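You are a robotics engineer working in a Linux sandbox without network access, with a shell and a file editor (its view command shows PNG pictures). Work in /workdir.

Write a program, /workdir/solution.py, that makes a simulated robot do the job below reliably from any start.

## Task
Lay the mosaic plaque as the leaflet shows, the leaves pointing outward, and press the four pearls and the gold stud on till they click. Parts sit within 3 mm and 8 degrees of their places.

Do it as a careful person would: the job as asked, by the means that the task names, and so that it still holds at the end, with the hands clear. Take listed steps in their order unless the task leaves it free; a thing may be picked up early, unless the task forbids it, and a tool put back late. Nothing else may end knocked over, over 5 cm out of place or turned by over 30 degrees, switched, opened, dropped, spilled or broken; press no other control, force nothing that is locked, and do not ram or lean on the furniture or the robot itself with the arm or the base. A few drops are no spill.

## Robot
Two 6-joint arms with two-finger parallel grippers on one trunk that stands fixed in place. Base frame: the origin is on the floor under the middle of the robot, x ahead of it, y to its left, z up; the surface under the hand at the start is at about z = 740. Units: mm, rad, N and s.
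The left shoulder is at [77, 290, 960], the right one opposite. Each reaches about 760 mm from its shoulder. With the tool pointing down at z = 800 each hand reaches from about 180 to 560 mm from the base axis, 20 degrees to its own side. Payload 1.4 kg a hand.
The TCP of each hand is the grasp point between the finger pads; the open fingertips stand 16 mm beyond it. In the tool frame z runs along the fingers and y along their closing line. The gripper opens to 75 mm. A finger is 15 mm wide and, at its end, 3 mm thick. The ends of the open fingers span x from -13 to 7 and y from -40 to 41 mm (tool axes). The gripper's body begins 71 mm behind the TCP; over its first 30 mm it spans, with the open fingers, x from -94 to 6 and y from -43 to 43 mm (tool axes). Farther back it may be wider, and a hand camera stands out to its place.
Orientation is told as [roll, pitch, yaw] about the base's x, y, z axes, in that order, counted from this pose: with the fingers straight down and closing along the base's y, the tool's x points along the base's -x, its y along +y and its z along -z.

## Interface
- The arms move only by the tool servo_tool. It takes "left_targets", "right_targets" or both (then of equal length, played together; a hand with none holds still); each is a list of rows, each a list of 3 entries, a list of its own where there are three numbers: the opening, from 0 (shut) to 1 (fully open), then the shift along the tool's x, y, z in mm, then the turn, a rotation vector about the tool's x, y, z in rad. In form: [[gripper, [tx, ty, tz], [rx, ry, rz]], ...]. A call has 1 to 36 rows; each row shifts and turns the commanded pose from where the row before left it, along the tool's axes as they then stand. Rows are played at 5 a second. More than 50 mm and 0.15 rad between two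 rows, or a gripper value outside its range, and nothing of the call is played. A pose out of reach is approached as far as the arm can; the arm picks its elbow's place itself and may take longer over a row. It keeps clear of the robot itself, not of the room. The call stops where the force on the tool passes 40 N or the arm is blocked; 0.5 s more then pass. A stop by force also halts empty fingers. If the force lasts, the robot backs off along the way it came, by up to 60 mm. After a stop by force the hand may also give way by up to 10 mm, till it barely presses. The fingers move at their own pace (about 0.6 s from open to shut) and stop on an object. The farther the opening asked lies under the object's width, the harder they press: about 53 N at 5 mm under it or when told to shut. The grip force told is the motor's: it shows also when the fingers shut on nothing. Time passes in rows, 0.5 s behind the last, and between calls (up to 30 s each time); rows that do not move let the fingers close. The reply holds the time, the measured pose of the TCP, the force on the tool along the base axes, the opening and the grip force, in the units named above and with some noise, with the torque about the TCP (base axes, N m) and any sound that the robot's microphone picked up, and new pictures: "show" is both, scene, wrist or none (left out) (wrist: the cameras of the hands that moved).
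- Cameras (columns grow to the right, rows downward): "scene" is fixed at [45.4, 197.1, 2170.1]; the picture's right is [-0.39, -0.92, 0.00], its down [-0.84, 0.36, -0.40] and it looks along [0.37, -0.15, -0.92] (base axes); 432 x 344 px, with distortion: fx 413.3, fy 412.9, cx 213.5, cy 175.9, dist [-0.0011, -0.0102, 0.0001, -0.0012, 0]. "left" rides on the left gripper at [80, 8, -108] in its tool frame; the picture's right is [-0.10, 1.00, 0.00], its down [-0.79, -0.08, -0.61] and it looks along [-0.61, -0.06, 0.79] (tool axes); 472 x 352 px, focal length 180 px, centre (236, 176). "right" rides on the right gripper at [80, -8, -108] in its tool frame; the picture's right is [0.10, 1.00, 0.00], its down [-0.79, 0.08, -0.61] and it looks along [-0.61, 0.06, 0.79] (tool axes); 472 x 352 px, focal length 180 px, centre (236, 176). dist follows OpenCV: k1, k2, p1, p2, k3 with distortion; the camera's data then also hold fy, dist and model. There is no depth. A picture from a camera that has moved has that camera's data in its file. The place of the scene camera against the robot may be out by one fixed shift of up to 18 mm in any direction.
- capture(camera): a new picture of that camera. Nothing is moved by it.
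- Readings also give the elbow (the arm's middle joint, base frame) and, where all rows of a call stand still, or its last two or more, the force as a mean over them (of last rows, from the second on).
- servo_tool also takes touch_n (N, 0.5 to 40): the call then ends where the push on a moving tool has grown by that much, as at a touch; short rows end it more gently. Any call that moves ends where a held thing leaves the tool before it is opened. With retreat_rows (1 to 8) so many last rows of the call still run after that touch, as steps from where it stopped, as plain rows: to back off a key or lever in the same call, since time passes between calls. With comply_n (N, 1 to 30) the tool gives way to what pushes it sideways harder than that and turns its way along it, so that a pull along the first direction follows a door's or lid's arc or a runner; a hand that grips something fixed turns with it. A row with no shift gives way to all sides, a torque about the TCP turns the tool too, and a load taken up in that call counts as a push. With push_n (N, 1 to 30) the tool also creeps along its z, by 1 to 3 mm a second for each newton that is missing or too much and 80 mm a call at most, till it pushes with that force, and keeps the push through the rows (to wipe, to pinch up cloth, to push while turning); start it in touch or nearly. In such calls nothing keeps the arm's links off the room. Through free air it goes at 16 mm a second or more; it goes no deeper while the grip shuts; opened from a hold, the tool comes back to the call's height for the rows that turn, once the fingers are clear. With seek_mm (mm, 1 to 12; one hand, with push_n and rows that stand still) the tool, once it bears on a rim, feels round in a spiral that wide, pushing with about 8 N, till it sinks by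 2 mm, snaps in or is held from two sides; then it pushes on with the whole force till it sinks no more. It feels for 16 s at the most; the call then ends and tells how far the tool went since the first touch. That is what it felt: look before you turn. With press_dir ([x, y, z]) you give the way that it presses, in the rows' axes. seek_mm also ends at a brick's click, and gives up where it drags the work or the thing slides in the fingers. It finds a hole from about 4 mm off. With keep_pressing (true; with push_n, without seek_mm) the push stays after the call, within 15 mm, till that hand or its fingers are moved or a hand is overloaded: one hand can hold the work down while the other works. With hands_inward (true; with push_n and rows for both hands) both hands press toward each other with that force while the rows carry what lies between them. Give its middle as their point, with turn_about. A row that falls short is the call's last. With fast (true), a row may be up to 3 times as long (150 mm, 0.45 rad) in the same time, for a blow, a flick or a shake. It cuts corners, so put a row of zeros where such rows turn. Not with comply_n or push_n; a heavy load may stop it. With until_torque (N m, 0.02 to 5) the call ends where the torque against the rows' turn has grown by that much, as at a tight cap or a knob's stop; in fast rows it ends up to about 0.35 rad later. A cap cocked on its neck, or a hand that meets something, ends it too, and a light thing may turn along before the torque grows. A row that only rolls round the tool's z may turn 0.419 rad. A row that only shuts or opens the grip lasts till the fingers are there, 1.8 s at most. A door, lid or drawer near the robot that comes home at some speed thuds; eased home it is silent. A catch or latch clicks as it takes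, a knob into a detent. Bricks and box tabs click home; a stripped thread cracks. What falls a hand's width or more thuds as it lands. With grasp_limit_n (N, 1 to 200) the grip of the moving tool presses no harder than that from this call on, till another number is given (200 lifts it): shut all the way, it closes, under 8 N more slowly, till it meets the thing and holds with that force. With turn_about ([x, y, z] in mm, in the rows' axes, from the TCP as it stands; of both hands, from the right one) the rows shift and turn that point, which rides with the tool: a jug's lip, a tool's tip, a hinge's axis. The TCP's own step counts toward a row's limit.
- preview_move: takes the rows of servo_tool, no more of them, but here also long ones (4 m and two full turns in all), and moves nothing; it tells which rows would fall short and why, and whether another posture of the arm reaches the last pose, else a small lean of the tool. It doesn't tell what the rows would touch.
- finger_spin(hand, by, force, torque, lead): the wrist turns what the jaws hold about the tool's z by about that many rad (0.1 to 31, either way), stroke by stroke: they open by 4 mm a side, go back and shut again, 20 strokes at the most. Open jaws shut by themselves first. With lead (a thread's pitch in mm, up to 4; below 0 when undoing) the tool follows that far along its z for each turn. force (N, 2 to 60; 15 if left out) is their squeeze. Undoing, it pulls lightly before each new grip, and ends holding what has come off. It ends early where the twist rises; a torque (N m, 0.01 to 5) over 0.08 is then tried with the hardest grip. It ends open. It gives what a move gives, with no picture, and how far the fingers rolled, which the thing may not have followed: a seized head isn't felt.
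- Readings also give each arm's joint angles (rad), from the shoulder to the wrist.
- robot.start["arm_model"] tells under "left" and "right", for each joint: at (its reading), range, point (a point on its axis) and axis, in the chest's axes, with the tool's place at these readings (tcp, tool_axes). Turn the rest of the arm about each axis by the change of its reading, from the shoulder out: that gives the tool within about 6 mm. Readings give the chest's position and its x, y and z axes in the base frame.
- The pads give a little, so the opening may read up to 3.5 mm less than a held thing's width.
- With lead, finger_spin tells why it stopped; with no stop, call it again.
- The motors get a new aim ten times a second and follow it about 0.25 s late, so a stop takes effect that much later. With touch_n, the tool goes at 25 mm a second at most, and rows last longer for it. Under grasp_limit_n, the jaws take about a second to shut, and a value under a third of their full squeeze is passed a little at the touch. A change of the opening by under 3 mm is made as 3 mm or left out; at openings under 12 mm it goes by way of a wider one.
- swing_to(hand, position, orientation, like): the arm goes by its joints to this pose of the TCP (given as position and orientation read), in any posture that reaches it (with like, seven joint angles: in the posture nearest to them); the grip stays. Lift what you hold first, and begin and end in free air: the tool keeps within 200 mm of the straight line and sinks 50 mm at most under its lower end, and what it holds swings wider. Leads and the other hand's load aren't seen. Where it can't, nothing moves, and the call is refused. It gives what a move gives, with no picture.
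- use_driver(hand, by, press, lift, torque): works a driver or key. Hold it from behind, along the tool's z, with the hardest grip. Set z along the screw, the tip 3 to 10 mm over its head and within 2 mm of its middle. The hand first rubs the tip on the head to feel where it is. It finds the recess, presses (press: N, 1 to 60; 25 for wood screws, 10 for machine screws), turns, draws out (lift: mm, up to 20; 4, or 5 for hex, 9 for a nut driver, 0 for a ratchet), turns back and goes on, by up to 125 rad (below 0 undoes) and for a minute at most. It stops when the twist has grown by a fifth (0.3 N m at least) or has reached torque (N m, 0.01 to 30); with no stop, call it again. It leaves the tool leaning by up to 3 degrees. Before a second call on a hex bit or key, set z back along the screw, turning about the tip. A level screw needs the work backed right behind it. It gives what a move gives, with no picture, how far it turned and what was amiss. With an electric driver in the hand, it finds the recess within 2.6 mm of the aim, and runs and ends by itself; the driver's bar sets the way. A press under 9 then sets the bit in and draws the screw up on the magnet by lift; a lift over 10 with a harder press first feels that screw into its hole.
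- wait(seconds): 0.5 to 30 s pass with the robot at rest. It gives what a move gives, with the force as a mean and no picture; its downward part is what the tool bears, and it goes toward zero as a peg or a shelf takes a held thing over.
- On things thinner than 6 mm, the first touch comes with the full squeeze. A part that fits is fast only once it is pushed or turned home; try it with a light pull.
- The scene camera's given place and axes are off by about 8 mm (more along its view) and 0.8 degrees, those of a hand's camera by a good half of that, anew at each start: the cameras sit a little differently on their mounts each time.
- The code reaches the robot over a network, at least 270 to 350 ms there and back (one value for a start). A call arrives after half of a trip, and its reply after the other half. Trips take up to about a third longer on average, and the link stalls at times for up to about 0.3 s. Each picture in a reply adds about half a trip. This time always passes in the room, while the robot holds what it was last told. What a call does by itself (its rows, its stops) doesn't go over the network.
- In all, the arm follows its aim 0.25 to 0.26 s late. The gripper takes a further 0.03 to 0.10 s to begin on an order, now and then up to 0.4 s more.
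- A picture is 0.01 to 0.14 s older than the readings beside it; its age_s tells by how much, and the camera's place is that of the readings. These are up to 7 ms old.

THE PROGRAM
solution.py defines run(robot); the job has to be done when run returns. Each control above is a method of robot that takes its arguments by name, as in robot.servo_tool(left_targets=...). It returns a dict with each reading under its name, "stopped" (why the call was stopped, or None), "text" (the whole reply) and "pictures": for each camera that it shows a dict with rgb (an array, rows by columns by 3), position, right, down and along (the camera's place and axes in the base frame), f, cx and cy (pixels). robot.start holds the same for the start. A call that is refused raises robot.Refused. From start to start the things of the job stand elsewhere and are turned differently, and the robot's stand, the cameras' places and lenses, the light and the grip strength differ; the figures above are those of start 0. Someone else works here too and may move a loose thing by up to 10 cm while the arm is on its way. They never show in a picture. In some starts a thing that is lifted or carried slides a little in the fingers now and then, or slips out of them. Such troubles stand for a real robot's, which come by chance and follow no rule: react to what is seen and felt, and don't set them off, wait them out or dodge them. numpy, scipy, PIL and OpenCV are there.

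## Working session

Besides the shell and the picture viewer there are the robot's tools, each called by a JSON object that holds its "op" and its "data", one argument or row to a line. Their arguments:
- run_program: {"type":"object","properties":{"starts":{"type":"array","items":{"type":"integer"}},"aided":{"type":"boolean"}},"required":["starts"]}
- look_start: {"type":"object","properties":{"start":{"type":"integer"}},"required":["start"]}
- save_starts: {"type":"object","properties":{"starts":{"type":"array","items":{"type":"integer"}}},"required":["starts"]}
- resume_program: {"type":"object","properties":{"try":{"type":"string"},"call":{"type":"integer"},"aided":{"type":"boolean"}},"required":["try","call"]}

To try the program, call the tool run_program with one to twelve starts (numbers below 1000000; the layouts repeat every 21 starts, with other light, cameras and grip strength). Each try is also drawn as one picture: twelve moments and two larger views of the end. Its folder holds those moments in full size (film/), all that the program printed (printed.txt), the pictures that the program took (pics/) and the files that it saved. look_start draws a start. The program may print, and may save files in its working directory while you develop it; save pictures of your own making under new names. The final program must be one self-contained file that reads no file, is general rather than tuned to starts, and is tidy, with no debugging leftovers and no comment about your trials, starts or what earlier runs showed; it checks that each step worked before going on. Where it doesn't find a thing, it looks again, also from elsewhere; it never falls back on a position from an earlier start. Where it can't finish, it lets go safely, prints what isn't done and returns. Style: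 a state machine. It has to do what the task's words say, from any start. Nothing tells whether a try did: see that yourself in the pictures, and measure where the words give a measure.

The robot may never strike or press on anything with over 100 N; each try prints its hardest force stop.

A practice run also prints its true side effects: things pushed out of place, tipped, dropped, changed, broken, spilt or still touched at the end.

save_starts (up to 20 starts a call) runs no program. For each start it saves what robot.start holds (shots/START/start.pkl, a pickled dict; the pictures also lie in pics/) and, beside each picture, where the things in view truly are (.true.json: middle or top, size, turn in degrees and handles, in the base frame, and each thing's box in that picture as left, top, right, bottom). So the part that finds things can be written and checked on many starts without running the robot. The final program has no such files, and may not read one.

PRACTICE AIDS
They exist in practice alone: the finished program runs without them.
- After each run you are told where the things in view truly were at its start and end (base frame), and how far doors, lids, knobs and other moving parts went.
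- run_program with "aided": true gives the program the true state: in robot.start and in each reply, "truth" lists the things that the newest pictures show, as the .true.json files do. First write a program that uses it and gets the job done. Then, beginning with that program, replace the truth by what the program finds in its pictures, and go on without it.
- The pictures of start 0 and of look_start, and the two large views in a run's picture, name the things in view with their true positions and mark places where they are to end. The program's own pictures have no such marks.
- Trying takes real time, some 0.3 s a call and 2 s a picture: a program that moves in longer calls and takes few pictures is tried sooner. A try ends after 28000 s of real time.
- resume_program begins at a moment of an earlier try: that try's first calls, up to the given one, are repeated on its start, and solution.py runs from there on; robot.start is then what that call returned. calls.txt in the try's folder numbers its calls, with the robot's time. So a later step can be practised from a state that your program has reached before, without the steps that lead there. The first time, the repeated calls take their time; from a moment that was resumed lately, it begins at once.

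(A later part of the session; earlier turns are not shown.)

```bash
cd /workdir && ls . src dev exp runs && wc -l src/* && cat build.sh && cat src/a_math.py src/b_shape.py src/b2_parts.py
```

```text
.:
__pycache__
build.sh
dev
exp
pics
runs
shots
solution.py
src
start0
truth.txt
v

dev:
c2.py
cal.pkl
common.py
ed.py
fingers.pkl
hooks.py
kin.py
lib0.py
lib1.py
mont.py
parts0.py
plot.py
rp.py
show.py
survey.pkl
t1.py
t10.py
t11.py
t12.py
t13.py
t14.py
t15.py
t16.py
t17.py
t18.py
t19.py
t2.py
t20.py
t21.py
t22.py
t23.py
t24.py
t25.py
t26.py
t27.py
t3.py
t4.py
t5.py
t6.py
t7.py
t8.py
t9.py
tiles.pkl

exp:
e1.py
e2.py
e3.py
e4.py
e5.py
e6.py

runs:
002_start1
003_start0
004_start0
005_start0
005_start1
005_start2
006_start0
006_start15
006_start4
007_start3
007_start9
008_start0
008_start3
009_start3
010_start0
011_start1
011_start14
011_start17
011_start18
011_start2
011_start3
011_start5
011_start7
012_start1
012_start14
012_start2
012_start3
013_start1
013_start14
014_start1
014_start2

src:
a_math.py
b2_parts.py
b_shape.py
c_fit.py
d_kin.py
e_world.py
f_arm.py
g_find.py
h_scout.py
i_plan.py
j_job.py
   74 src/a_math.py
  106 src/b2_parts.py
  100 src/b_shape.py
  254 src/c_fit.py
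   62 src/d_kin.py
  164 src/e_world.py
  146 src/f_arm.py
  121 src/g_find.py
  186 src/h_scout.py
  159 src/i_plan.py
  251 src/j_job.py
 1623 total
#!/bin/sh
# usage: build.sh [extra files]
cat src/a_math.py src/b_shape.py src/b2_parts.py src/c_fit.py src/d_kin.py src/e_world.py src/f_arm.py src/g_*.py $(ls src/[h-z]_*.py 2>/dev/null) "$@" > solution.py
python3 -m py_compile solution.py
import copy

import cv2
import numpy as np
from scipy.optimize import least_squares
from scipy.spatial.transform import Rotation

cv2.setNumThreads(1)

# ---------------------------------------------------------------------------
# Poses: 4 x 4 matrices, in mm and rad
# ---------------------------------------------------------------------------

UP = np.array([0.0, 0.0, 1.0])
DOWN_AXES = np.diag([-1.0, 1.0, -1.0])


def rotation(vector):
    return cv2.Rodrigues(np.asarray(vector, float))[0]


def rotation_vector(matrix):
    return Rotation.from_matrix(matrix[:3, :3]).as_rotvec()


def pose(position=(0, 0, 0), axes=np.eye(3)):
    result = np.eye(4)
    result[:3, :3], result[:3, 3] = axes, position
    return result


def flat_pose(x, y, z, yaw=0.0):
    return pose((x, y, z), rotation(UP * yaw))


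def step_pose(step):
    """The pose of a small step: three shifts, then a rotation vector."""
    return pose(step[:3], rotation(step[3:6]))


def pose_step(transform):
    return np.r_[transform[:3, 3], rotation_vector(transform)]


def inverse(transform):
    return pose(-transform[:3, :3].T @ transform[:3, 3], transform[:3, :3].T)


def apply(transform, points):
    return np.asarray(points, float) @ transform[:3, :3].T + transform[:3, 3]


def yaw_of(transform):
    return np.arctan2(transform[1, 0], transform[0, 0])


def tilt_of(transform):
    return np.arccos(np.clip(transform[2, 2], -1, 1))


def wrap(angle, period=2 * np.pi):
    return (angle + period / 2) % period - period / 2


def unit(vector):
    return vector / (np.linalg.norm(vector, axis=-1, keepdims=True) + 1e-12)



def twist_map(place):
    """The matrix that turns a small step in a pose's axes into a shift and a turn about the origin."""
    result = np.kron(np.eye(2), place[:3, :3])
    result[:3, 3:] = np.cross(place[:3, 3], place[:3, :3].T).T
    return result

# ---------------------------------------------------------------------------
# Shapes of the parts
# ---------------------------------------------------------------------------

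class Shape:
    """Coloured faces, with points along their edges for matching against a picture."""

    def __init__(self, spacing, wall_shade=0.6):
        self.spacing, self.wall_shade = spacing, wall_shade
        self.vertices, self.faces, self.paints = [], [], {}

    def face(self, outlines, normal, colour, layer, surface=None):
        """Faces of one surface blend into each other; higher layers hide lower ones."""
        loops = []
        for outline in outlines:
            loops.append(len(self.vertices) + np.arange(len(outline)))
            self.vertices.extend(outline)
        rise = int(round(2.4 * normal[2]))
        sector = int(round(np.arctan2(normal[1], normal[0]) / (np.pi / 4))) % 8 if normal[2] < 0.95 else -1
        shade = self.wall_shade + (1 - self.wall_shade) * max(rise, 0) / 2
        paint = self.paints.setdefault((colour, sector, rise), (len(self.paints), np.array(colour) * shade))[0]
        self.faces.append((loops, normal, paint, layer, surface or ("own", len(self.faces))))

    def decal(self, outlines, z, colour, layer):
        self.face([np.c_[o, np.full(len(o), z)] for o in outlines], UP, colour, layer)

    def prism(self, outlines, bottom, top, colour, layer, top_layer=None):
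        """The first outline is the outer one, the others are holes; all run anticlockwise."""
        for index, outline in enumerate(outlines):
            surface = ("wall", len(self.faces))
            for a, b in zip(outline, np.roll(outline, -1, 0)):
                normal = unit(np.array([b[1] - a[1], a[0] - b[0], 0])) * (-1 if index else 1)
                self.face([[(*a, bottom), (*b, bottom), (*b, top), (*a, top)]], normal, colour, layer, surface)
        self.decal(outlines, top, colour, top_layer or layer + 1)

    def lathe(self, profile, colour, layer, centre=(0, 0), sides=20):
        """A round body, from (radius, height) pairs that run from its foot to its top."""
        surface = ("lathe", len(self.faces))
        ring = circle(1, sides)
        for (r0, z0), (r1, z1) in zip(profile, profile[1:]):
            for a, b in zip(ring, np.roll(ring, -1, 0)):
                normal = unit(np.r_[unit(a + b) * (z1 - z0), r0 - r1])
                corners = [(*(centre + a * r0), z0), (*(centre + b * r0), z0),
                           (*(centre + b * r1), z1), (*(centre + a * r1), z1)]
                self.face([corners], normal, colour, layer, surface)

    def finish(self):
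        self.vertices = np.array(self.vertices, float)
        self.middle = (self.vertices.min(0) + self.vertices.max(0)) / 2
        self.radius = np.linalg.norm(self.vertices - self.middle, axis=1).max()
        self.loops = [f[0] for f in self.faces]
        self.normals = np.array([f[1] for f in self.faces])
        self.paint = np.array([f[2] for f in self.faces])
        self.layer = np.array([f[3] for f in self.faces])
        surfaces = {}
        self.surface = np.array([surfaces.setdefault(f[4], len(surfaces)) for f in self.faces])
        self.middles = np.array([self.vertices[loops[0]].mean(0) for loops in self.loops])
        self.colours = np.array([colour for _, colour in self.paints.values()])
        edges = np.array([(a, b, face) for face, loops in enumerate(self.loops)
                          for loop in loops for a, b in zip(loop, np.roll(loop, -1))])
        spans = self.vertices[edges[:, 1]] - self.vertices[edges[:, 0]]
        lengths = np.linalg.norm(spans, axis=1)
        counts = np.ceil(lengths / self.spacing - 1e-6).astype(int)
        owner = np.repeat(np.arange(len(edges)), counts)
        share = np.concatenate([(np.arange(n) + 0.5) / n for n in counts if n])
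        self.edge_ends, self.edge_share = edges[owner, :2], share
        self.edge_points = self.vertices[edges[owner, 0]] + spans[owner] * share[:, None]
        self.edge_spans = spans[owner] / counts[owner, None]
        self.edge_face = edges[owner, 2]
        return self


def circle(radius, sides=20):
    angles = np.arange(sides) * 2 * np.pi / sides
    return radius * np.c_[np.cos(angles), np.sin(angles)]


def square(side):
    return side / 2 * np.array([(1.0, 1), (-1, 1), (-1, -1), (1, -1)])


def diamond(side):
    return circle(side / np.sqrt(2), 4)


def quarter_turns(outline):
    return [np.asarray(outline, float) @ rotation(UP * k * np.pi / 2)[:2, :2].T for k in range(4)]


def flower(petals, reach, radius, steps):
    """The outline of overlapping round petals whose middles lie at the given reach."""
    half = np.pi / petals
    notch = reach * np.cos(half) + np.sqrt(radius ** 2 - (reach * np.sin(half)) ** 2)
    spread = np.arctan2(notch * np.sin(half), notch * np.cos(half) - reach)
    arc = np.linspace(-spread, spread, steps + 1)[:-1]
    petal = reach + radius * np.exp(1j * arc)
    points = np.concatenate([petal * np.exp(2j * half * k) for k in range(petals)])
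    return np.c_[points.real, points.imag]



TABLE = 740.0
BOARD = 8.0
BASE_HEIGHT, BASE_SIDE = 18.0, 203.0
PEG_REACH, PEG_RADIUS, PEG_HEIGHT = 82.0, 2.4, 12.0
LATTICE_SIDE, LATTICE_HEIGHT = 184.0, 5.0
CELL_STEP, CELL_SIDE = 29.7, 34.85
TILE_SIDE, PLATE_HEIGHT, KNOB_HEIGHT = 34.0, 4.0, 16.0
CAP_RADIUS, CAP_HEIGHT = 8.0, 15.0

TILE_COLOURS = {"pegged": ((220, 105, 85), (245, 210, 185)), "daisy": ((215, 190, 70), (238, 238, 215)),
                "leaf": ((65, 150, 140), (160, 215, 170)), "clover": ((150, 110, 185), (228, 210, 235))}
CAP_COLOURS = {"pearl": (200, 195, 185), "stud": (175, 130, 40)}
CELLS = {"pegged": np.zeros((1, 2)), "daisy": square(2 * CELL_STEP),
         "leaf": circle(2 * CELL_STEP, 4), "clover": square(4 * CELL_STEP)}
PEGS = square(2 * PEG_REACH)
PLATES = ("base", "lattice")


def add_peg(shape, centre, bottom, top, colour):
    shape.lathe([(PEG_RADIUS, bottom), (PEG_RADIUS, top - 1), (PEG_RADIUS - 1, top), (0, top)], colour, 8, centre, 10)


def base_shape(pegs_from):
    """The base has its origin on its top face; all other parts have theirs on their underside."""
    shape = Shape(2.5)
    shape.prism([square(BASE_SIDE)], -14.4, 0, (205, 90, 125), -2)
    for centre in PEGS:
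        add_peg(shape, centre, pegs_from, PEG_HEIGHT, (190, 80, 40))
    return shape.finish()


def lattice_shape():
    holes = [diamond(CELL_SIDE) + centre for centres in CELLS.values() for centre in centres]
    tip, frame = 3 * CELL_STEP - CELL_SIDE / np.sqrt(2), 85.9
    for y in (-CELL_STEP, CELL_STEP):
        holes += quarter_turns([(tip, y), (frame, y - frame + tip), (frame, y + frame - tip)])
    notch = np.array([(frame, 67.6), (frame, 75.6), (82, 74.5), (78, 75.5)])
    holes += quarter_turns(notch) + quarter_turns(notch[::-1, ::-1])
    holes += [circle(3, 12) + centre for centre in PEGS]
    corner = LATTICE_SIDE / 2 - 3 + circle(3, 12)[:4]
    shape = Shape(2.5, 0.4)
    shape.prism([np.concatenate(quarter_turns(corner))] + holes, 0, LATTICE_HEIGHT, (235, 233, 220), 0, 4)
    return shape.finish()


def leaf_outline():
    """The leaf points along +x."""
    half = np.array([(17.5, 0), (12, 3.1), (6, 5.7), (2, 7.3), (-3, 7.8), (-7, 7.15), (-10, 5.8), (-13, 3), (-15.4, 0)])
    return np.r_[half, half[-2:0:-1] * (1, -1)]


KNOBS = {"pegged": circle(10), "daisy": flower(8, 6.7, 3.35, 4), "leaf": leaf_outline(), "clover": flower(4, 5.05, 5.1, 7)}


def tile_shape(kind):
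    plate, knob = TILE_COLOURS[kind]
    shape = Shape(1.2)
    shape.prism([diamond(TILE_SIDE)], 0, PLATE_HEIGHT, plate, 1)
    shape.decal([diamond(31.2), diamond(28.8)], PLATE_HEIGHT, tuple(np.add(knob, 1)), 3)
    shape.prism([KNOBS[kind]], PLATE_HEIGHT, KNOB_HEIGHT, knob, 5)
    if kind == "pegged":
        add_peg(shape, (0, 0), KNOB_HEIGHT, KNOB_HEIGHT + 7, CAP_COLOURS["stud"])
    elif kind == "daisy":
        shape.decal([circle(3.6, 12)], KNOB_HEIGHT, (225, 150, 45), 7)
    elif kind == "clover":
        shape.decal([circle(2.2, 10)], KNOB_HEIGHT, plate, 7)
    else:
        vein = np.array([(-0.45, 0), (4.2, -4.6), (4.7, -4.2), (0.45, 0), (4.7, 4.2), (4.2, 4.6)])
        for outline in [square(1) * (27.5, 0.7)] + [vein + (x, 0) for x in (-9, -4, 1)]:
            shape.decal([outline], KNOB_HEIGHT, (90, 140, 110), 7)
    return shape.finish()


def cap_shape(kind, shoulder=9.5):
    shape = Shape(1.2, 0.75)
    dome = [(CAP_RADIUS * np.cos(a), shoulder + (CAP_HEIGHT - shoulder) * np.sin(a)) for a in np.linspace(0, np.pi / 2, 5)]
    shape.lathe([(0, 0), (CAP_RADIUS, 0)] + dome, CAP_COLOURS[kind], 9)
    return shape.finish()


SHAPES = {"base": base_shape(0), "lattice": lattice_shape(),
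          **{kind: tile_shape(kind) for kind in TILE_COLOURS}, **{kind: cap_shape(kind) for kind in CAP_COLOURS}}
COVERED_BASE = base_shape(LATTICE_HEIGHT)

# Cross sections of a finger in tool axes: z, the near and the far x, the outer and the inner y beyond the gap.
FINGER_SECTIONS = ((16, 6.35, -4.37, 2.66, 0), (5, 6.68, -15.27, 4.37, 0.1), (-11.76, 7.11, -29.88, 7.09, 0.92),
                   (-35, 7.47, -50.84, 16.56, 2.39), (-62, 8.0, -81.3, 27.1, 3.5))


def finger_rings(gap):
    return np.array([[[(x, side * (gap / 2 + y), z) for x, y in ((near, inner), (near, outer), (far, outer), (far, inner))]
                      for z, near, far, outer, inner in FINGER_SECTIONS] for side in (-1, 1)])


def finger_shape(gap):
    shape = Shape(1.5, 1.0)
    for rings in finger_rings(gap):
        for a, b in zip(rings, rings[1:]):
            for k in range(4):
                corners = np.array([a[k - 1], a[k], b[k], b[k - 1]])
                normal = unit(np.cross(corners[2] - corners[0], corners[3] - corners[1]))
                normal *= np.sign(normal @ (corners.mean(0) - (a + b).mean(0) / 2))
                shape.face([corners], normal, (45, 43, 40), 0, "finger")
    return shape.finish()
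```

```bash
cd /workdir && cat src/c_fit.py src/d_kin.py src/e_world.py
```

```text
# ---------------------------------------------------------------------------
# Fitting shapes to a picture
# ---------------------------------------------------------------------------

GAMMA = 1.5
BLUR = 0.8
NEAR = 15.0


def linear_light(rgb):
    return 160 * (rgb / 160) ** GAMMA


class View:
    """A hand camera's picture, with the camera's pose and a mask of what the hand hides."""

    def __init__(self, picture, camera, tint=1.0):
        self.rgb = (np.asarray(picture["rgb"]) / tint).astype(np.float32)
        self.light = linear_light(self.rgb)
        self.focal = float(picture["f"])
        self.centre = np.array([picture["cx"], picture["cy"]]) - 0.5
        self.size = np.array(self.rgb.shape[1::-1])
        self.camera = camera
        self.hidden = np.zeros(self.rgb.shape[:2], np.uint8)

    def pixels(self, local):
        return local[..., :2] / np.maximum(local[..., 2:], 1e-3) * self.focal + self.centre

    def project(self, points):
        return self.pixels(apply(inverse(self.camera), points))

    def rays(self, pixels):
        flat = (np.asarray(pixels, float) - self.centre) / self.focal
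        return np.concatenate([flat, np.ones(flat.shape[:-1] + (1,))], -1) @ self.camera[:3, :3].T

    def on_plane(self, pixels, z):
        rays = self.rays(pixels)
        return self.camera[:3, 3] + rays * (z - self.camera[2, 3]) / np.minimum(rays[..., 2:], -1e-3)

    def shows(self, points, margin=3):
        local = apply(inverse(self.camera), np.atleast_2d(points))
        pixels = self.pixels(local)
        inside = (local[:, 2] > NEAR) & np.all((pixels > margin) & (pixels < self.size - 1 - margin), 1)
        at = np.clip(np.round(pixels), 0, self.size - 1).astype(int)
        return inside & (self.hidden[at[:, 1], at[:, 0]] == 0)


def clip_near(loop):
    kept = []
    for a, b in zip(loop, np.roll(loop, -1, 0)):
        if a[2] >= NEAR:
            kept.append(a)
        if (a[2] >= NEAR) != (b[2] >= NEAR):
            kept.append(a + (b - a) * (NEAR - a[2]) / (b[2] - a[2]))
    return np.array(kept).reshape(-1, 3)


class Sketch:
    """An enlarged drawing of a part of the picture that tells which face lies at each point."""

    def __init__(self, view, bodies, low, high):
        self.low = low
        self.zoom = float(np.clip(1100 / np.sqrt(np.prod(high - low)), 3, 12))
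        self.image = np.zeros((np.ceil((high - low) * self.zoom).astype(int) + 1)[::-1], np.uint16)
        queue, outlines, first_paint, first_surface, colours = [], [], 1, 1, [np.zeros((1, 3))]
        for index, (shape, place, rank) in enumerate(bodies):
            relative = inverse(view.camera) @ place
            local = apply(relative, shape.vertices)
            flat = self.fixed(view.pixels(local))
            outlines.append((local, flat, local[:, 2].min() < NEAR))
            sight = shape.middles - inverse(relative)[:3, 3]
            distance = np.linalg.norm(sight, axis=1)
            for face in np.flatnonzero(np.sum(sight * shape.normals, 1) < 0):
                queue.append((rank, shape.layer[face], -distance[face], index, face,
                              first_paint + shape.paint[face], first_surface + shape.surface[face]))
            first_paint += len(shape.colours)
            first_surface += shape.surface.max() + 1
            colours.append(shape.colours)
        queue.sort()
        self.number = [np.zeros(len(body[0].loops), int) for body in bodies]
        for number, (_, _, _, index, face, _, _) in enumerate(queue, 1):
            self.number[index][face] = number
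            local, flat, close = outlines[index]
            loops = bodies[index][0].loops[face]
            if close:
                loops = [self.fixed(view.pixels(clip_near(local[loop]))) for loop in loops]
            else:
                loops = [flat[loop] for loop in loops]
            loops = [loop for loop in loops if len(loop) > 2]
            if loops:
                cv2.fillPoly(self.image, loops, number, shift=3)
        self.body = np.array([-1] + [entry[3] for entry in queue])
        self.paint = np.array([0] + [entry[5] for entry in queue])
        self.surface = np.array([0] + [entry[6] for entry in queue])
        self.colours = linear_light(np.concatenate(colours))

    def fixed(self, pixels):
        return np.round(np.clip((pixels - self.low) * self.zoom, -6e4, 6e4) * 8).astype(np.int32)

    def faces_at(self, pixels):
        at = np.round((pixels - self.low) * self.zoom).astype(int)
        return self.image[np.clip(at[..., 1], 0, self.image.shape[0] - 1),
                          np.clip(at[..., 0], 0, self.image.shape[1] - 1)]


def visible_edges(view, bodies, active, margin, most):
    """Edge points of the active bodies that the picture should show, with their normals in it."""
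    found = []
    for index in range(active):
        shape, place, _ = bodies[index]
        points = apply(place, shape.edge_points)
        chosen = np.flatnonzero(view.shows(points))
        pixels = view.project(points[chosen])
        along = view.project(points[chosen] + shape.edge_spans[chosen] @ place[:3, :3].T * 0.1) - pixels
        found.append((np.full(len(chosen), index), chosen, points[chosen], pixels, along * 10))
    body, sample, points, pixels, along = (np.concatenate(part) for part in zip(*found))
    if len(pixels) < 6:
        return None
    sketch = Sketch(view, bodies, pixels.min(0) - margin, pixels.max(0) + margin)
    own = np.concatenate([sketch.number[i][bodies[i][0].edge_face[f[1]]] for i, f in enumerate(found)])
    normals = unit(along[:, ::-1] * (1, -1))
    sides = np.array([sketch.faces_at(pixels + normals * side * 1.6 / sketch.zoom) for side in (-1, 1)])
    inner, outer = sides.max(0), sides.min(0)
    seen = np.flatnonzero((own > 0) & (inner >= own) & (outer < own) & (sketch.surface[inner] == sketch.surface[own])
                          & (sketch.surface[outer] != sketch.surface[own]))
    if len(seen) < 6:
        return None
    run = np.cumsum(np.linalg.norm(along[seen], axis=1))
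    seen = seen[np.unique(np.floor(run / max(1.5, run[-1] / most)), return_index=True)[1]]
    return sketch, body[seen], sample[seen], points[seen], pixels[seen], normals[seen]


def match_edges(view, bodies, active, scale, search, most=450):
    """Slide the expected colours across each edge till they match the picture.

    bodies holds (shape, pose, painting rank); edges are taken from the first `active` of them.
    """
    half, step = 6, 0.5 * scale
    edges = visible_edges(view, bodies, active, 6 * scale, most)
    if edges is None:
        return None
    sketch, body, sample, points, pixels, normals = edges
    count = len(pixels)
    across = np.arange(-half, half + 1) * step
    fine = (np.arange(-44, 44) + 0.5) * step / 4
    spread = np.exp(-0.5 * ((across[:, None] - fine) / np.hypot(BLUR, 0.8 * (scale - 1))) ** 2)
    spread = (spread / spread.sum(1, keepdims=True)).astype(np.float32)
    used, paint = np.unique(np.r_[0, sketch.paint[sketch.faces_at(
        pixels[:, None] + normals[:, None] * fine[:, None])].ravel()], return_inverse=True)
    cover = spread @ np.eye(len(used), dtype=np.float32)[paint[1:].reshape(count, -1)]
    backdrop, cover = cover[..., 0], cover[..., 1:]

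    reach = int(np.ceil(search / step))
    line = np.arange(-half - reach, half + reach + 1) * step
    where = (pixels[:, None] + normals[:, None] * line[:, None]).astype(np.float32)
    image = view.light if scale == 1 else cv2.GaussianBlur(view.light, (0, 0), 0.8 * (scale - 1))
    profile = cv2.remap(image, where, None, cv2.INTER_LINEAR, borderMode=cv2.BORDER_REPLICATE)
    covered = cv2.remap(view.hidden, where, None, cv2.INTER_NEAREST, borderValue=1)[:, reach:-reach] > 0
    weight = (np.cos(np.linspace(-1.25, 1.25, len(across))) ** 2 * ~covered).astype(np.float32)
    weight /= weight.sum(1, keepdims=True) + 1e-6
    windows = np.lib.stride_tricks.sliding_window_view(profile, len(across), 1)

    def without_backdrop(values):
        share = (weight * backdrop)[:, None] @ values / (np.sum(weight * backdrop ** 2, 1) + 1e-4)[:, None, None]
        return values - backdrop[..., None] * share

    nominal = sketch.colours[used[1:]].astype(np.float32)
    colours, trust = nominal, np.ones(count, np.float32)
    design = without_backdrop(cover)
    best = np.full(count, reach)
    for attempt in range(2):
        if attempt or search < 2:
            seen = without_backdrop(windows[np.arange(count), best].transpose(0, 2, 1))
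            weighted = (design * (weight * trust[:, None])[..., None]).reshape(-1, len(nominal))
            normal = weighted.T @ design.reshape(-1, len(nominal))
            right = weighted.T @ seen.reshape(-1, 3)
            prior = nominal * np.clip(np.sum(nominal * right, 0) / (np.sum(nominal * (normal @ nominal), 0) + 1), 0.4, 2)
            hold = 0.1 if search < 2 else 2.0
            colours = np.linalg.solve(normal + hold * np.eye(len(nominal)), right + hold * prior).astype(np.float32)
        expected = design @ colours
        energy = np.einsum("nt,ntc->n", weight, expected ** 2)[:, None]
        power = np.einsum("nsct,nt->ns", windows ** 2, weight)
        behind = np.einsum("nsct,nt->nsc", windows, weight * backdrop)
        agreement = np.einsum("nsct,ntc->ns", windows, expected * weight[..., None])
        stiff = 0.02 * energy + 1
        cost = (power - np.sum(behind ** 2, 2) / (np.sum(weight * backdrop ** 2, 1)[:, None] + 1e-4)
                - (agreement + stiff) ** 2 / (energy + stiff) + stiff)
        contrast = power - np.sum(np.einsum("nsct,nt->nsc", windows, weight) ** 2, 2)
        misfit = (np.maximum(cost, 0) + 40) / (contrast + 40)
        best = np.argmin(misfit + 0.15 * (np.arange(-reach, reach + 1) / reach) ** 2 * (search >= 2), 1)
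        best = np.clip(best, 1, 2 * reach - 1)
        before, at, after = (misfit[np.arange(count), best + k] for k in (-1, 0, 1))
        trust = (np.clip(1 - at / 0.7, 0, 1) ** 2).astype(np.float32)
    bend = np.maximum(before + after - 2 * at, 1e-6)
    offset = (best - reach + np.clip((before - after) / (2 * bend), -1, 1)) * step
    sigma = scale * np.sqrt(0.1 ** 2 + 0.06 * at / bend)
    good = (at < 0.6) & (at <= np.minimum(before, after)) & (covered.mean(1) < 0.3)
    return dict(body=body, sample=sample, points=points, pixels=pixels, normals=normals,
                offset=offset, sigma=sigma, good=good, misfit=at, open=covered.mean(1) < 0.3)


def edge_jacobian(view, place, points, normals):
    """How edge points move along their normals when the body takes a step in its own axes."""
    local = apply(inverse(view.camera), points)
    pull = np.c_[normals, -np.sum(normals * local[:, :2], 1) / local[:, 2]] * view.focal / local[:, 2:]
    pull = pull @ view.camera[:3, :3].T @ place[:3, :3]
    return np.c_[pull, np.cross(apply(inverse(place), points), pull)]


class Fit:
    """A fitted pose, with the picture's information and remaining pull on it, and how well the edges agree."""

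    def __init__(self, place, information=np.zeros((6, 6)), pull=np.zeros(6), score=0.0, count=0, misfit=1.0):
        self.pose, self.information, self.pull = place, information, pull
        self.score, self.count, self.misfit = score, count, misfit


COARSE = ((2, 7), (1.5, 4), (1, 2.5), (1, 1.5), (1, 1.5))
FINE = ((1, 3), (1, 1.5), (1, 1.5))
WIDE = ((4, 22), (4, 14), (3, 9)) + COARSE


def fit_pose(sights, guess, slack, stages=FINE, others=(), rank=1, prior=None):
    """Refine a body's pose in one or more (view, shape) pairs.

    slack holds how far the pose may be off the prior (or the guess), in the body's axes: three shifts
    and three turns, or their covariance. others are (shape, pose, rank) of the things around it.
    """
    place = guess
    prior = guess if prior is None else prior
    stiffness = np.linalg.inv(np.diag(np.square(slack)) if np.ndim(slack) == 1 else slack)
    for scale, search in stages:
        matches = [(view, match_edges(view, [(shape, place, rank), *others], 1, scale, search))
                   for view, shape in sights]
        matches = [(view, m) for view, m in matches if m is not None]
        if not matches:
            return Fit(guess)
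        jacobian = np.concatenate([edge_jacobian(view, place, m["points"], m["normals"]) for view, m in matches])
        offset, sigma, good, misfit, exposed = (np.concatenate([m[key] for _, m in matches])
                                                for key in ("offset", "sigma", "good", "misfit", "open"))
        away = pose_step(inverse(prior) @ place)
        step = np.zeros(6)
        for width in np.geomspace(search, 0.45 * scale, 6):
            rest = offset - jacobian @ step
            weight = good / (1 + (rest / width) ** 2) ** 2 / (2 * sigma) ** 2
            information = jacobian.T @ (jacobian * weight[:, None])
            step = np.linalg.solve(information + stiffness, jacobian.T @ (weight * offset) - stiffness @ away)
        place = place @ step_pose(step)
    agree = good & (np.abs(offset - jacobian @ step) < 0.7)
    total = max(exposed.sum(), 1)
    return Fit(place, information, stiffness @ (away + step), agree.sum() / total, int(agree.sum()),
               np.where(agree, misfit, 0.7)[exposed].sum() / total)



# ---------------------------------------------------------------------------
# The arms' geometry; joints run from the shoulder's turn to the wrist's roll
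# ---------------------------------------------------------------------------

JOINT_AXES = np.array([(0, 0, 1.0), (0, 1, 0), (0, 1, 0), (0, 1, 0), (0, 0, 1), (1, 0, 0)])
LINKS = np.array([(20, 0, 0.0), (0, 0, 264), (245, 0, 60), (74, 0, 0), (0, 0, 0), (166.3, 0, -44)])
LINK_MASSES = np.array([0, 1.3, 1.2, 0.45, 0.4, 0.6])
TOOL_AXES = np.array([(0, 0, 1.0), (0, 1, 0), (-1, 0, 0)])
JOINT_LOW = np.array([-2.5, -1.535, -1.535, -1.535, -1.535, -2.059])
JOINT_HIGH = np.array([2.5, 2.059, 1.483, 1.535, 1.535, 2.059])
SHOULDERS = {"left": np.array([60.0, 300, 960]), "right": np.array([60.0, -300, 960])}


def arm_chain(side, joints):
    """The tool's pose, the joints' places followed by the tool's, and the joints' axes."""
    turn, points, axes = np.eye(3), [SHOULDERS[side]], []
    for angle, axis, link in zip(joints, JOINT_AXES, LINKS):
        turn = turn @ rotation(axis * angle)
        axes.append(turn @ axis)
        points.append(points[-1] + turn @ link)
    return pose(points[-1], turn @ TOOL_AXES), np.array(points), np.array(axes)


def tool_at(side, joints):
    return arm_chain(side, joints)[0]


def joints_for(side, tools):
    """The joint angles for one tool pose or many; the elbow is NaN where the arm is too short."""
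    axes = tools[..., :3, :3] @ TOOL_AXES.T
    wrist = tools[..., :3, 3] - axes @ LINKS[5] - SHOULDERS[side]
    turn = np.arctan2(wrist[..., 1], wrist[..., 0])
    ahead = np.stack([np.cos(turn), np.sin(turn), 0 * turn], -1)
    across = np.cross(UP, ahead)
    pointing = axes[..., 0]
    swing = np.arcsin(np.clip(np.sum(pointing * across, -1), -1, 1))
    pitch = np.arctan2(-pointing[..., 2], np.sum(pointing * ahead, -1))
    hinge = ahead * np.sin(pitch)[..., None] + UP * np.cos(pitch)[..., None]
    roll = np.arctan2(np.sum(hinge * axes[..., 1], -1), np.sum(hinge * axes[..., 2], -1))
    span = np.hypot(wrist[..., 0], wrist[..., 1]) - LINKS[0, 0] + 1j * wrist[..., 2] - LINKS[3, 0] * np.exp(-1j * pitch)
    upper, fore = LINKS[1:3, 0] + 1j * LINKS[1:3, 2]
    cosine = (np.abs(span) ** 2 - abs(upper) ** 2 - abs(fore) ** 2) / (2 * abs(upper * fore))
    elbow = np.arccos(np.where(np.abs(cosine) <= 1, cosine, np.nan)) - np.angle(upper / fore)
    lift = np.angle((upper + fore * np.exp(-1j * elbow)) * np.conj(span))
    return np.stack([turn, lift, elbow, pitch - lift - elbow, swing, roll], -1)


def joint_room(joints):
    """The least angle left to any joint's limit or to the stretched elbow; -1 if out of reach."""
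    room = np.minimum(joints - JOINT_LOW, JOINT_HIGH - joints).min(-1)
    return np.nan_to_num(np.minimum(room, joints[..., 2] + 1.15), nan=-1.0)


def leaning(lean, heading):
    """Tool axes with level jaws, the fingers leaning forward from straight down along the heading."""
    return rotation(UP * heading) @ rotation((0, -lean, 0)) @ DOWN_AXES


def read_tool(reply, side):
    return pose(reply[side + "_position"], Rotation.from_euler("xyz", reply[side + "_orientation"]).as_matrix() @ DOWN_AXES)


# ---------------------------------------------------------------------------
# One Kalman filter for the errors of both arms and the poses of all things
# ---------------------------------------------------------------------------

MOUNTS = {"left": step_pose((79.89, 7.85, -108.07, -0.4965, -0.5472, 1.6016)),
          "right": step_pose((79.85, -7.75, -107.66, -0.533, -0.4836, 1.4153))}
OFFSET, ROOT, MOUNT, FLEX, RIPPLE = (slice(6 * k, 6 * k + 6) for k in range(5))
ARM_SPREAD = np.array([0.05] * 6 + [15, 15, 15, 0.02, 0.02, 0.02] + [4, 4, 5, 0.008, 0.008, 0.008]
                      + [1e-6, 0.0004, 0.001, 0.005, 0.015, 1e-6] + [0.0008, 0.0008, 0.0012, 0.002, 0.002, 0.002])
USUAL_FLEX = np.array([0, 0.0006, 0.0006, 0.008, 0.025, 0])


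def gravity_torques(side, joints):
    tool, points, axes = arm_chain(side, joints)
    middles = np.r_[(points[:5] + points[1:6]) / 2, [apply(tool, (-40, 0, -95))]]
    return np.array([9.81e-3 * np.cross(UP, LINK_MASSES[j:] @ (middles[j:] - points[j])) @ axes[j] for j in range(6)])


class Thing:
    """A part whose pose the filter follows."""

    def __init__(self, kind, place, span=None):
        self.kind, self.pose, self.span = kind, place, span
        self.shape = SHAPES[kind]
        self.placed = self.levelled = False
        self.trust, self.last_view = 1, None

    @property
    def position(self):
        return self.pose[:3, 3]


class World:
    """Tells where a hand's camera truly is at given joint readings, and where the things are."""

    def __init__(self):
        size = len(ARM_SPREAD)
        self.spans = {"left": np.arange(size), "right": size + np.arange(size)}
        self.errors = {side: np.zeros(size) for side in self.spans}
        for errors in self.errors.values():
            errors[FLEX] = USUAL_FLEX
        self.covariance = np.diag(np.tile(ARM_SPREAD, 2) ** 2)
        self.last_joints = {side: np.zeros(6) for side in self.spans}
        self.things = []

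    def add(self, kind, place, spread):
        thing = Thing(kind, place, len(self.covariance) + np.arange(6))
        self.covariance = np.pad(self.covariance, (0, 6))
        self.things.append(thing)
        self.loosen(thing, spread)
        return thing

    def remove(self, thing):
        self.things.remove(thing)
        self.covariance = np.delete(np.delete(self.covariance, thing.span, 0), thing.span, 1)
        for other in self.things:
            other.span = other.span - 6 * (other.span > thing.span)

    def find(self, kind):
        return next((thing for thing in self.things if thing.kind == kind), None)

    def height_doubt(self, thing):
        up = thing.pose[2, :3]
        return np.sqrt(up @ self.covariance[np.ix_(thing.span[:3], thing.span[:3])] @ up)

    def loosen(self, thing, spread):
        """Allow for the thing having moved by about this much, in its own axes."""
        self.covariance[thing.span, thing.span] += np.square(spread)

    def root(self, side):
        shoulder = pose(SHOULDERS[side])
        return shoulder @ step_pose(self.errors[side][ROOT]) @ inverse(shoulder)

    def mount(self, side):
        return MOUNTS[side] @ step_pose(self.errors[side][MOUNT])

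    def joint_errors(self, side, joints):
        errors = self.errors[side]
        return errors[OFFSET] + errors[RIPPLE] + errors[FLEX] * gravity_torques(side, joints + errors[OFFSET])

    def camera(self, side, joints):
        return self.root(side) @ tool_at(side, joints + self.joint_errors(side, joints)) @ self.mount(side)

    def rough_joints(self, side, cameras):
        """The readings at which the camera stands at each of the given poses, leaving out the arm's sag."""
        return joints_for(side, inverse(self.root(side)) @ cameras @ inverse(self.mount(side))) - self.errors[side][OFFSET]

    def joints(self, side, camera):
        rough = self.rough_joints(side, camera)
        return rough + self.errors[side][OFFSET] - self.joint_errors(side, rough)

    def arrive(self, side, joints):
        """The small errors that vary with posture are forgotten as the arm moves on."""
        kept = 0.93 * np.exp(-np.linalg.norm(joints - self.last_joints[side]) / 0.25)
        self.last_joints[side] = joints
        span = self.spans[side][RIPPLE]
        self.errors[side][RIPPLE] *= kept
        self.covariance[span] *= kept
        self.covariance[:, span] *= kept
        self.covariance[span, span] += (1 - kept ** 2) * ARM_SPREAD[RIPPLE] ** 2
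        self.covariance[self.spans[side], self.spans[side]] += (0.004 * ARM_SPREAD) ** 2

    def sensitivity(self, side, joints, place, thing=None):
        """How a thing at this place seems to move, in its own axes, with each of the filter's errors."""
        _, points, axes = arm_chain(side, joints + self.errors[side][OFFSET])
        turns = np.c_[np.cross(points[:6], axes), axes].T
        twists = np.c_[turns, twist_map(pose(SHOULDERS[side])), twist_map(self.camera(side, joints)),
                       turns * gravity_torques(side, joints + self.errors[side][OFFSET]), turns]
        result = np.zeros((6, len(self.covariance)))
        result[:, self.spans[side]] = -twist_map(inverse(place)) @ twists
        if thing:
            result[:, thing.span] = np.eye(6)
        return result

    def doubt(self, side, joints, place, thing=None):
        """The covariance of a thing's pose as seen from a hand's camera."""
        rows = self.sensitivity(side, joints, place, thing)
        return rows @ self.covariance @ rows.T

    def correct(self, rows, information, pull):
        """Take in a measurement of rows @ errors, given by its information matrix and vector."""
        cross = self.covariance @ rows.T
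        gain = cross @ np.linalg.inv(np.eye(len(rows)) + information @ rows @ cross)
        self.covariance -= gain @ information @ cross.T
        self.covariance = (self.covariance + self.covariance.T) / 2
        self.shift(gain @ pull)

    def shift(self, change):
        for side, span in self.spans.items():
            self.errors[side] += change[span]
        for thing in self.things:
            thing.pose = thing.pose @ step_pose(change[thing.span])

    def observe(self, side, joints, thing, fit, noise):
        """Take in a fit made with the camera where the filter has it; noise covers the fit's bias."""
        seen = inverse(self.camera(side, joints)) @ fit.pose
        soften = np.linalg.inv(np.eye(6) + fit.information @ noise)
        information, pull = soften @ fit.information, soften @ fit.pull
        change = np.zeros(len(self.covariance))
        for last in (False, False, True):
            rows = self.sensitivity(side, joints, thing.pose, thing)
            rest = pose_step(inverse(thing.pose) @ self.camera(side, joints) @ seen) + rows @ change
            self.shift(-change)
            if last:
                return self.correct(rows, information, information @ rest + pull)
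            cross = self.covariance @ rows.T
            change = cross @ np.linalg.solve(np.eye(6) + information @ rows @ cross, information @ rest + pull)
            self.shift(change)

    def observe_mount(self, side, mount, spread):
        rows = np.eye(len(self.covariance))[self.spans[side][MOUNT]]
        information = np.diag(1 / np.square(spread))
        self.correct(rows, information, information @ pose_step(inverse(self.mount(side)) @ mount))

    def level(self, thing, height=None):
        """Take in that the thing lies flat and, if a height is given, at that height."""
        axes = thing.pose[:3, :3]
        rows = np.zeros((3, len(self.covariance)))
        rows[:2, thing.span[3:]], rows[2, thing.span[:3]] = axes[:2], axes[2]
        rest = np.r_[np.cross(axes[:, 2], UP)[:2], (height or 0) - thing.position[2]]
        information = np.diag(np.square([1 / 0.002, 1 / 0.002, 1 / 0.3 if height else 0]))
        self.correct(rows, information, information @ rest)
```

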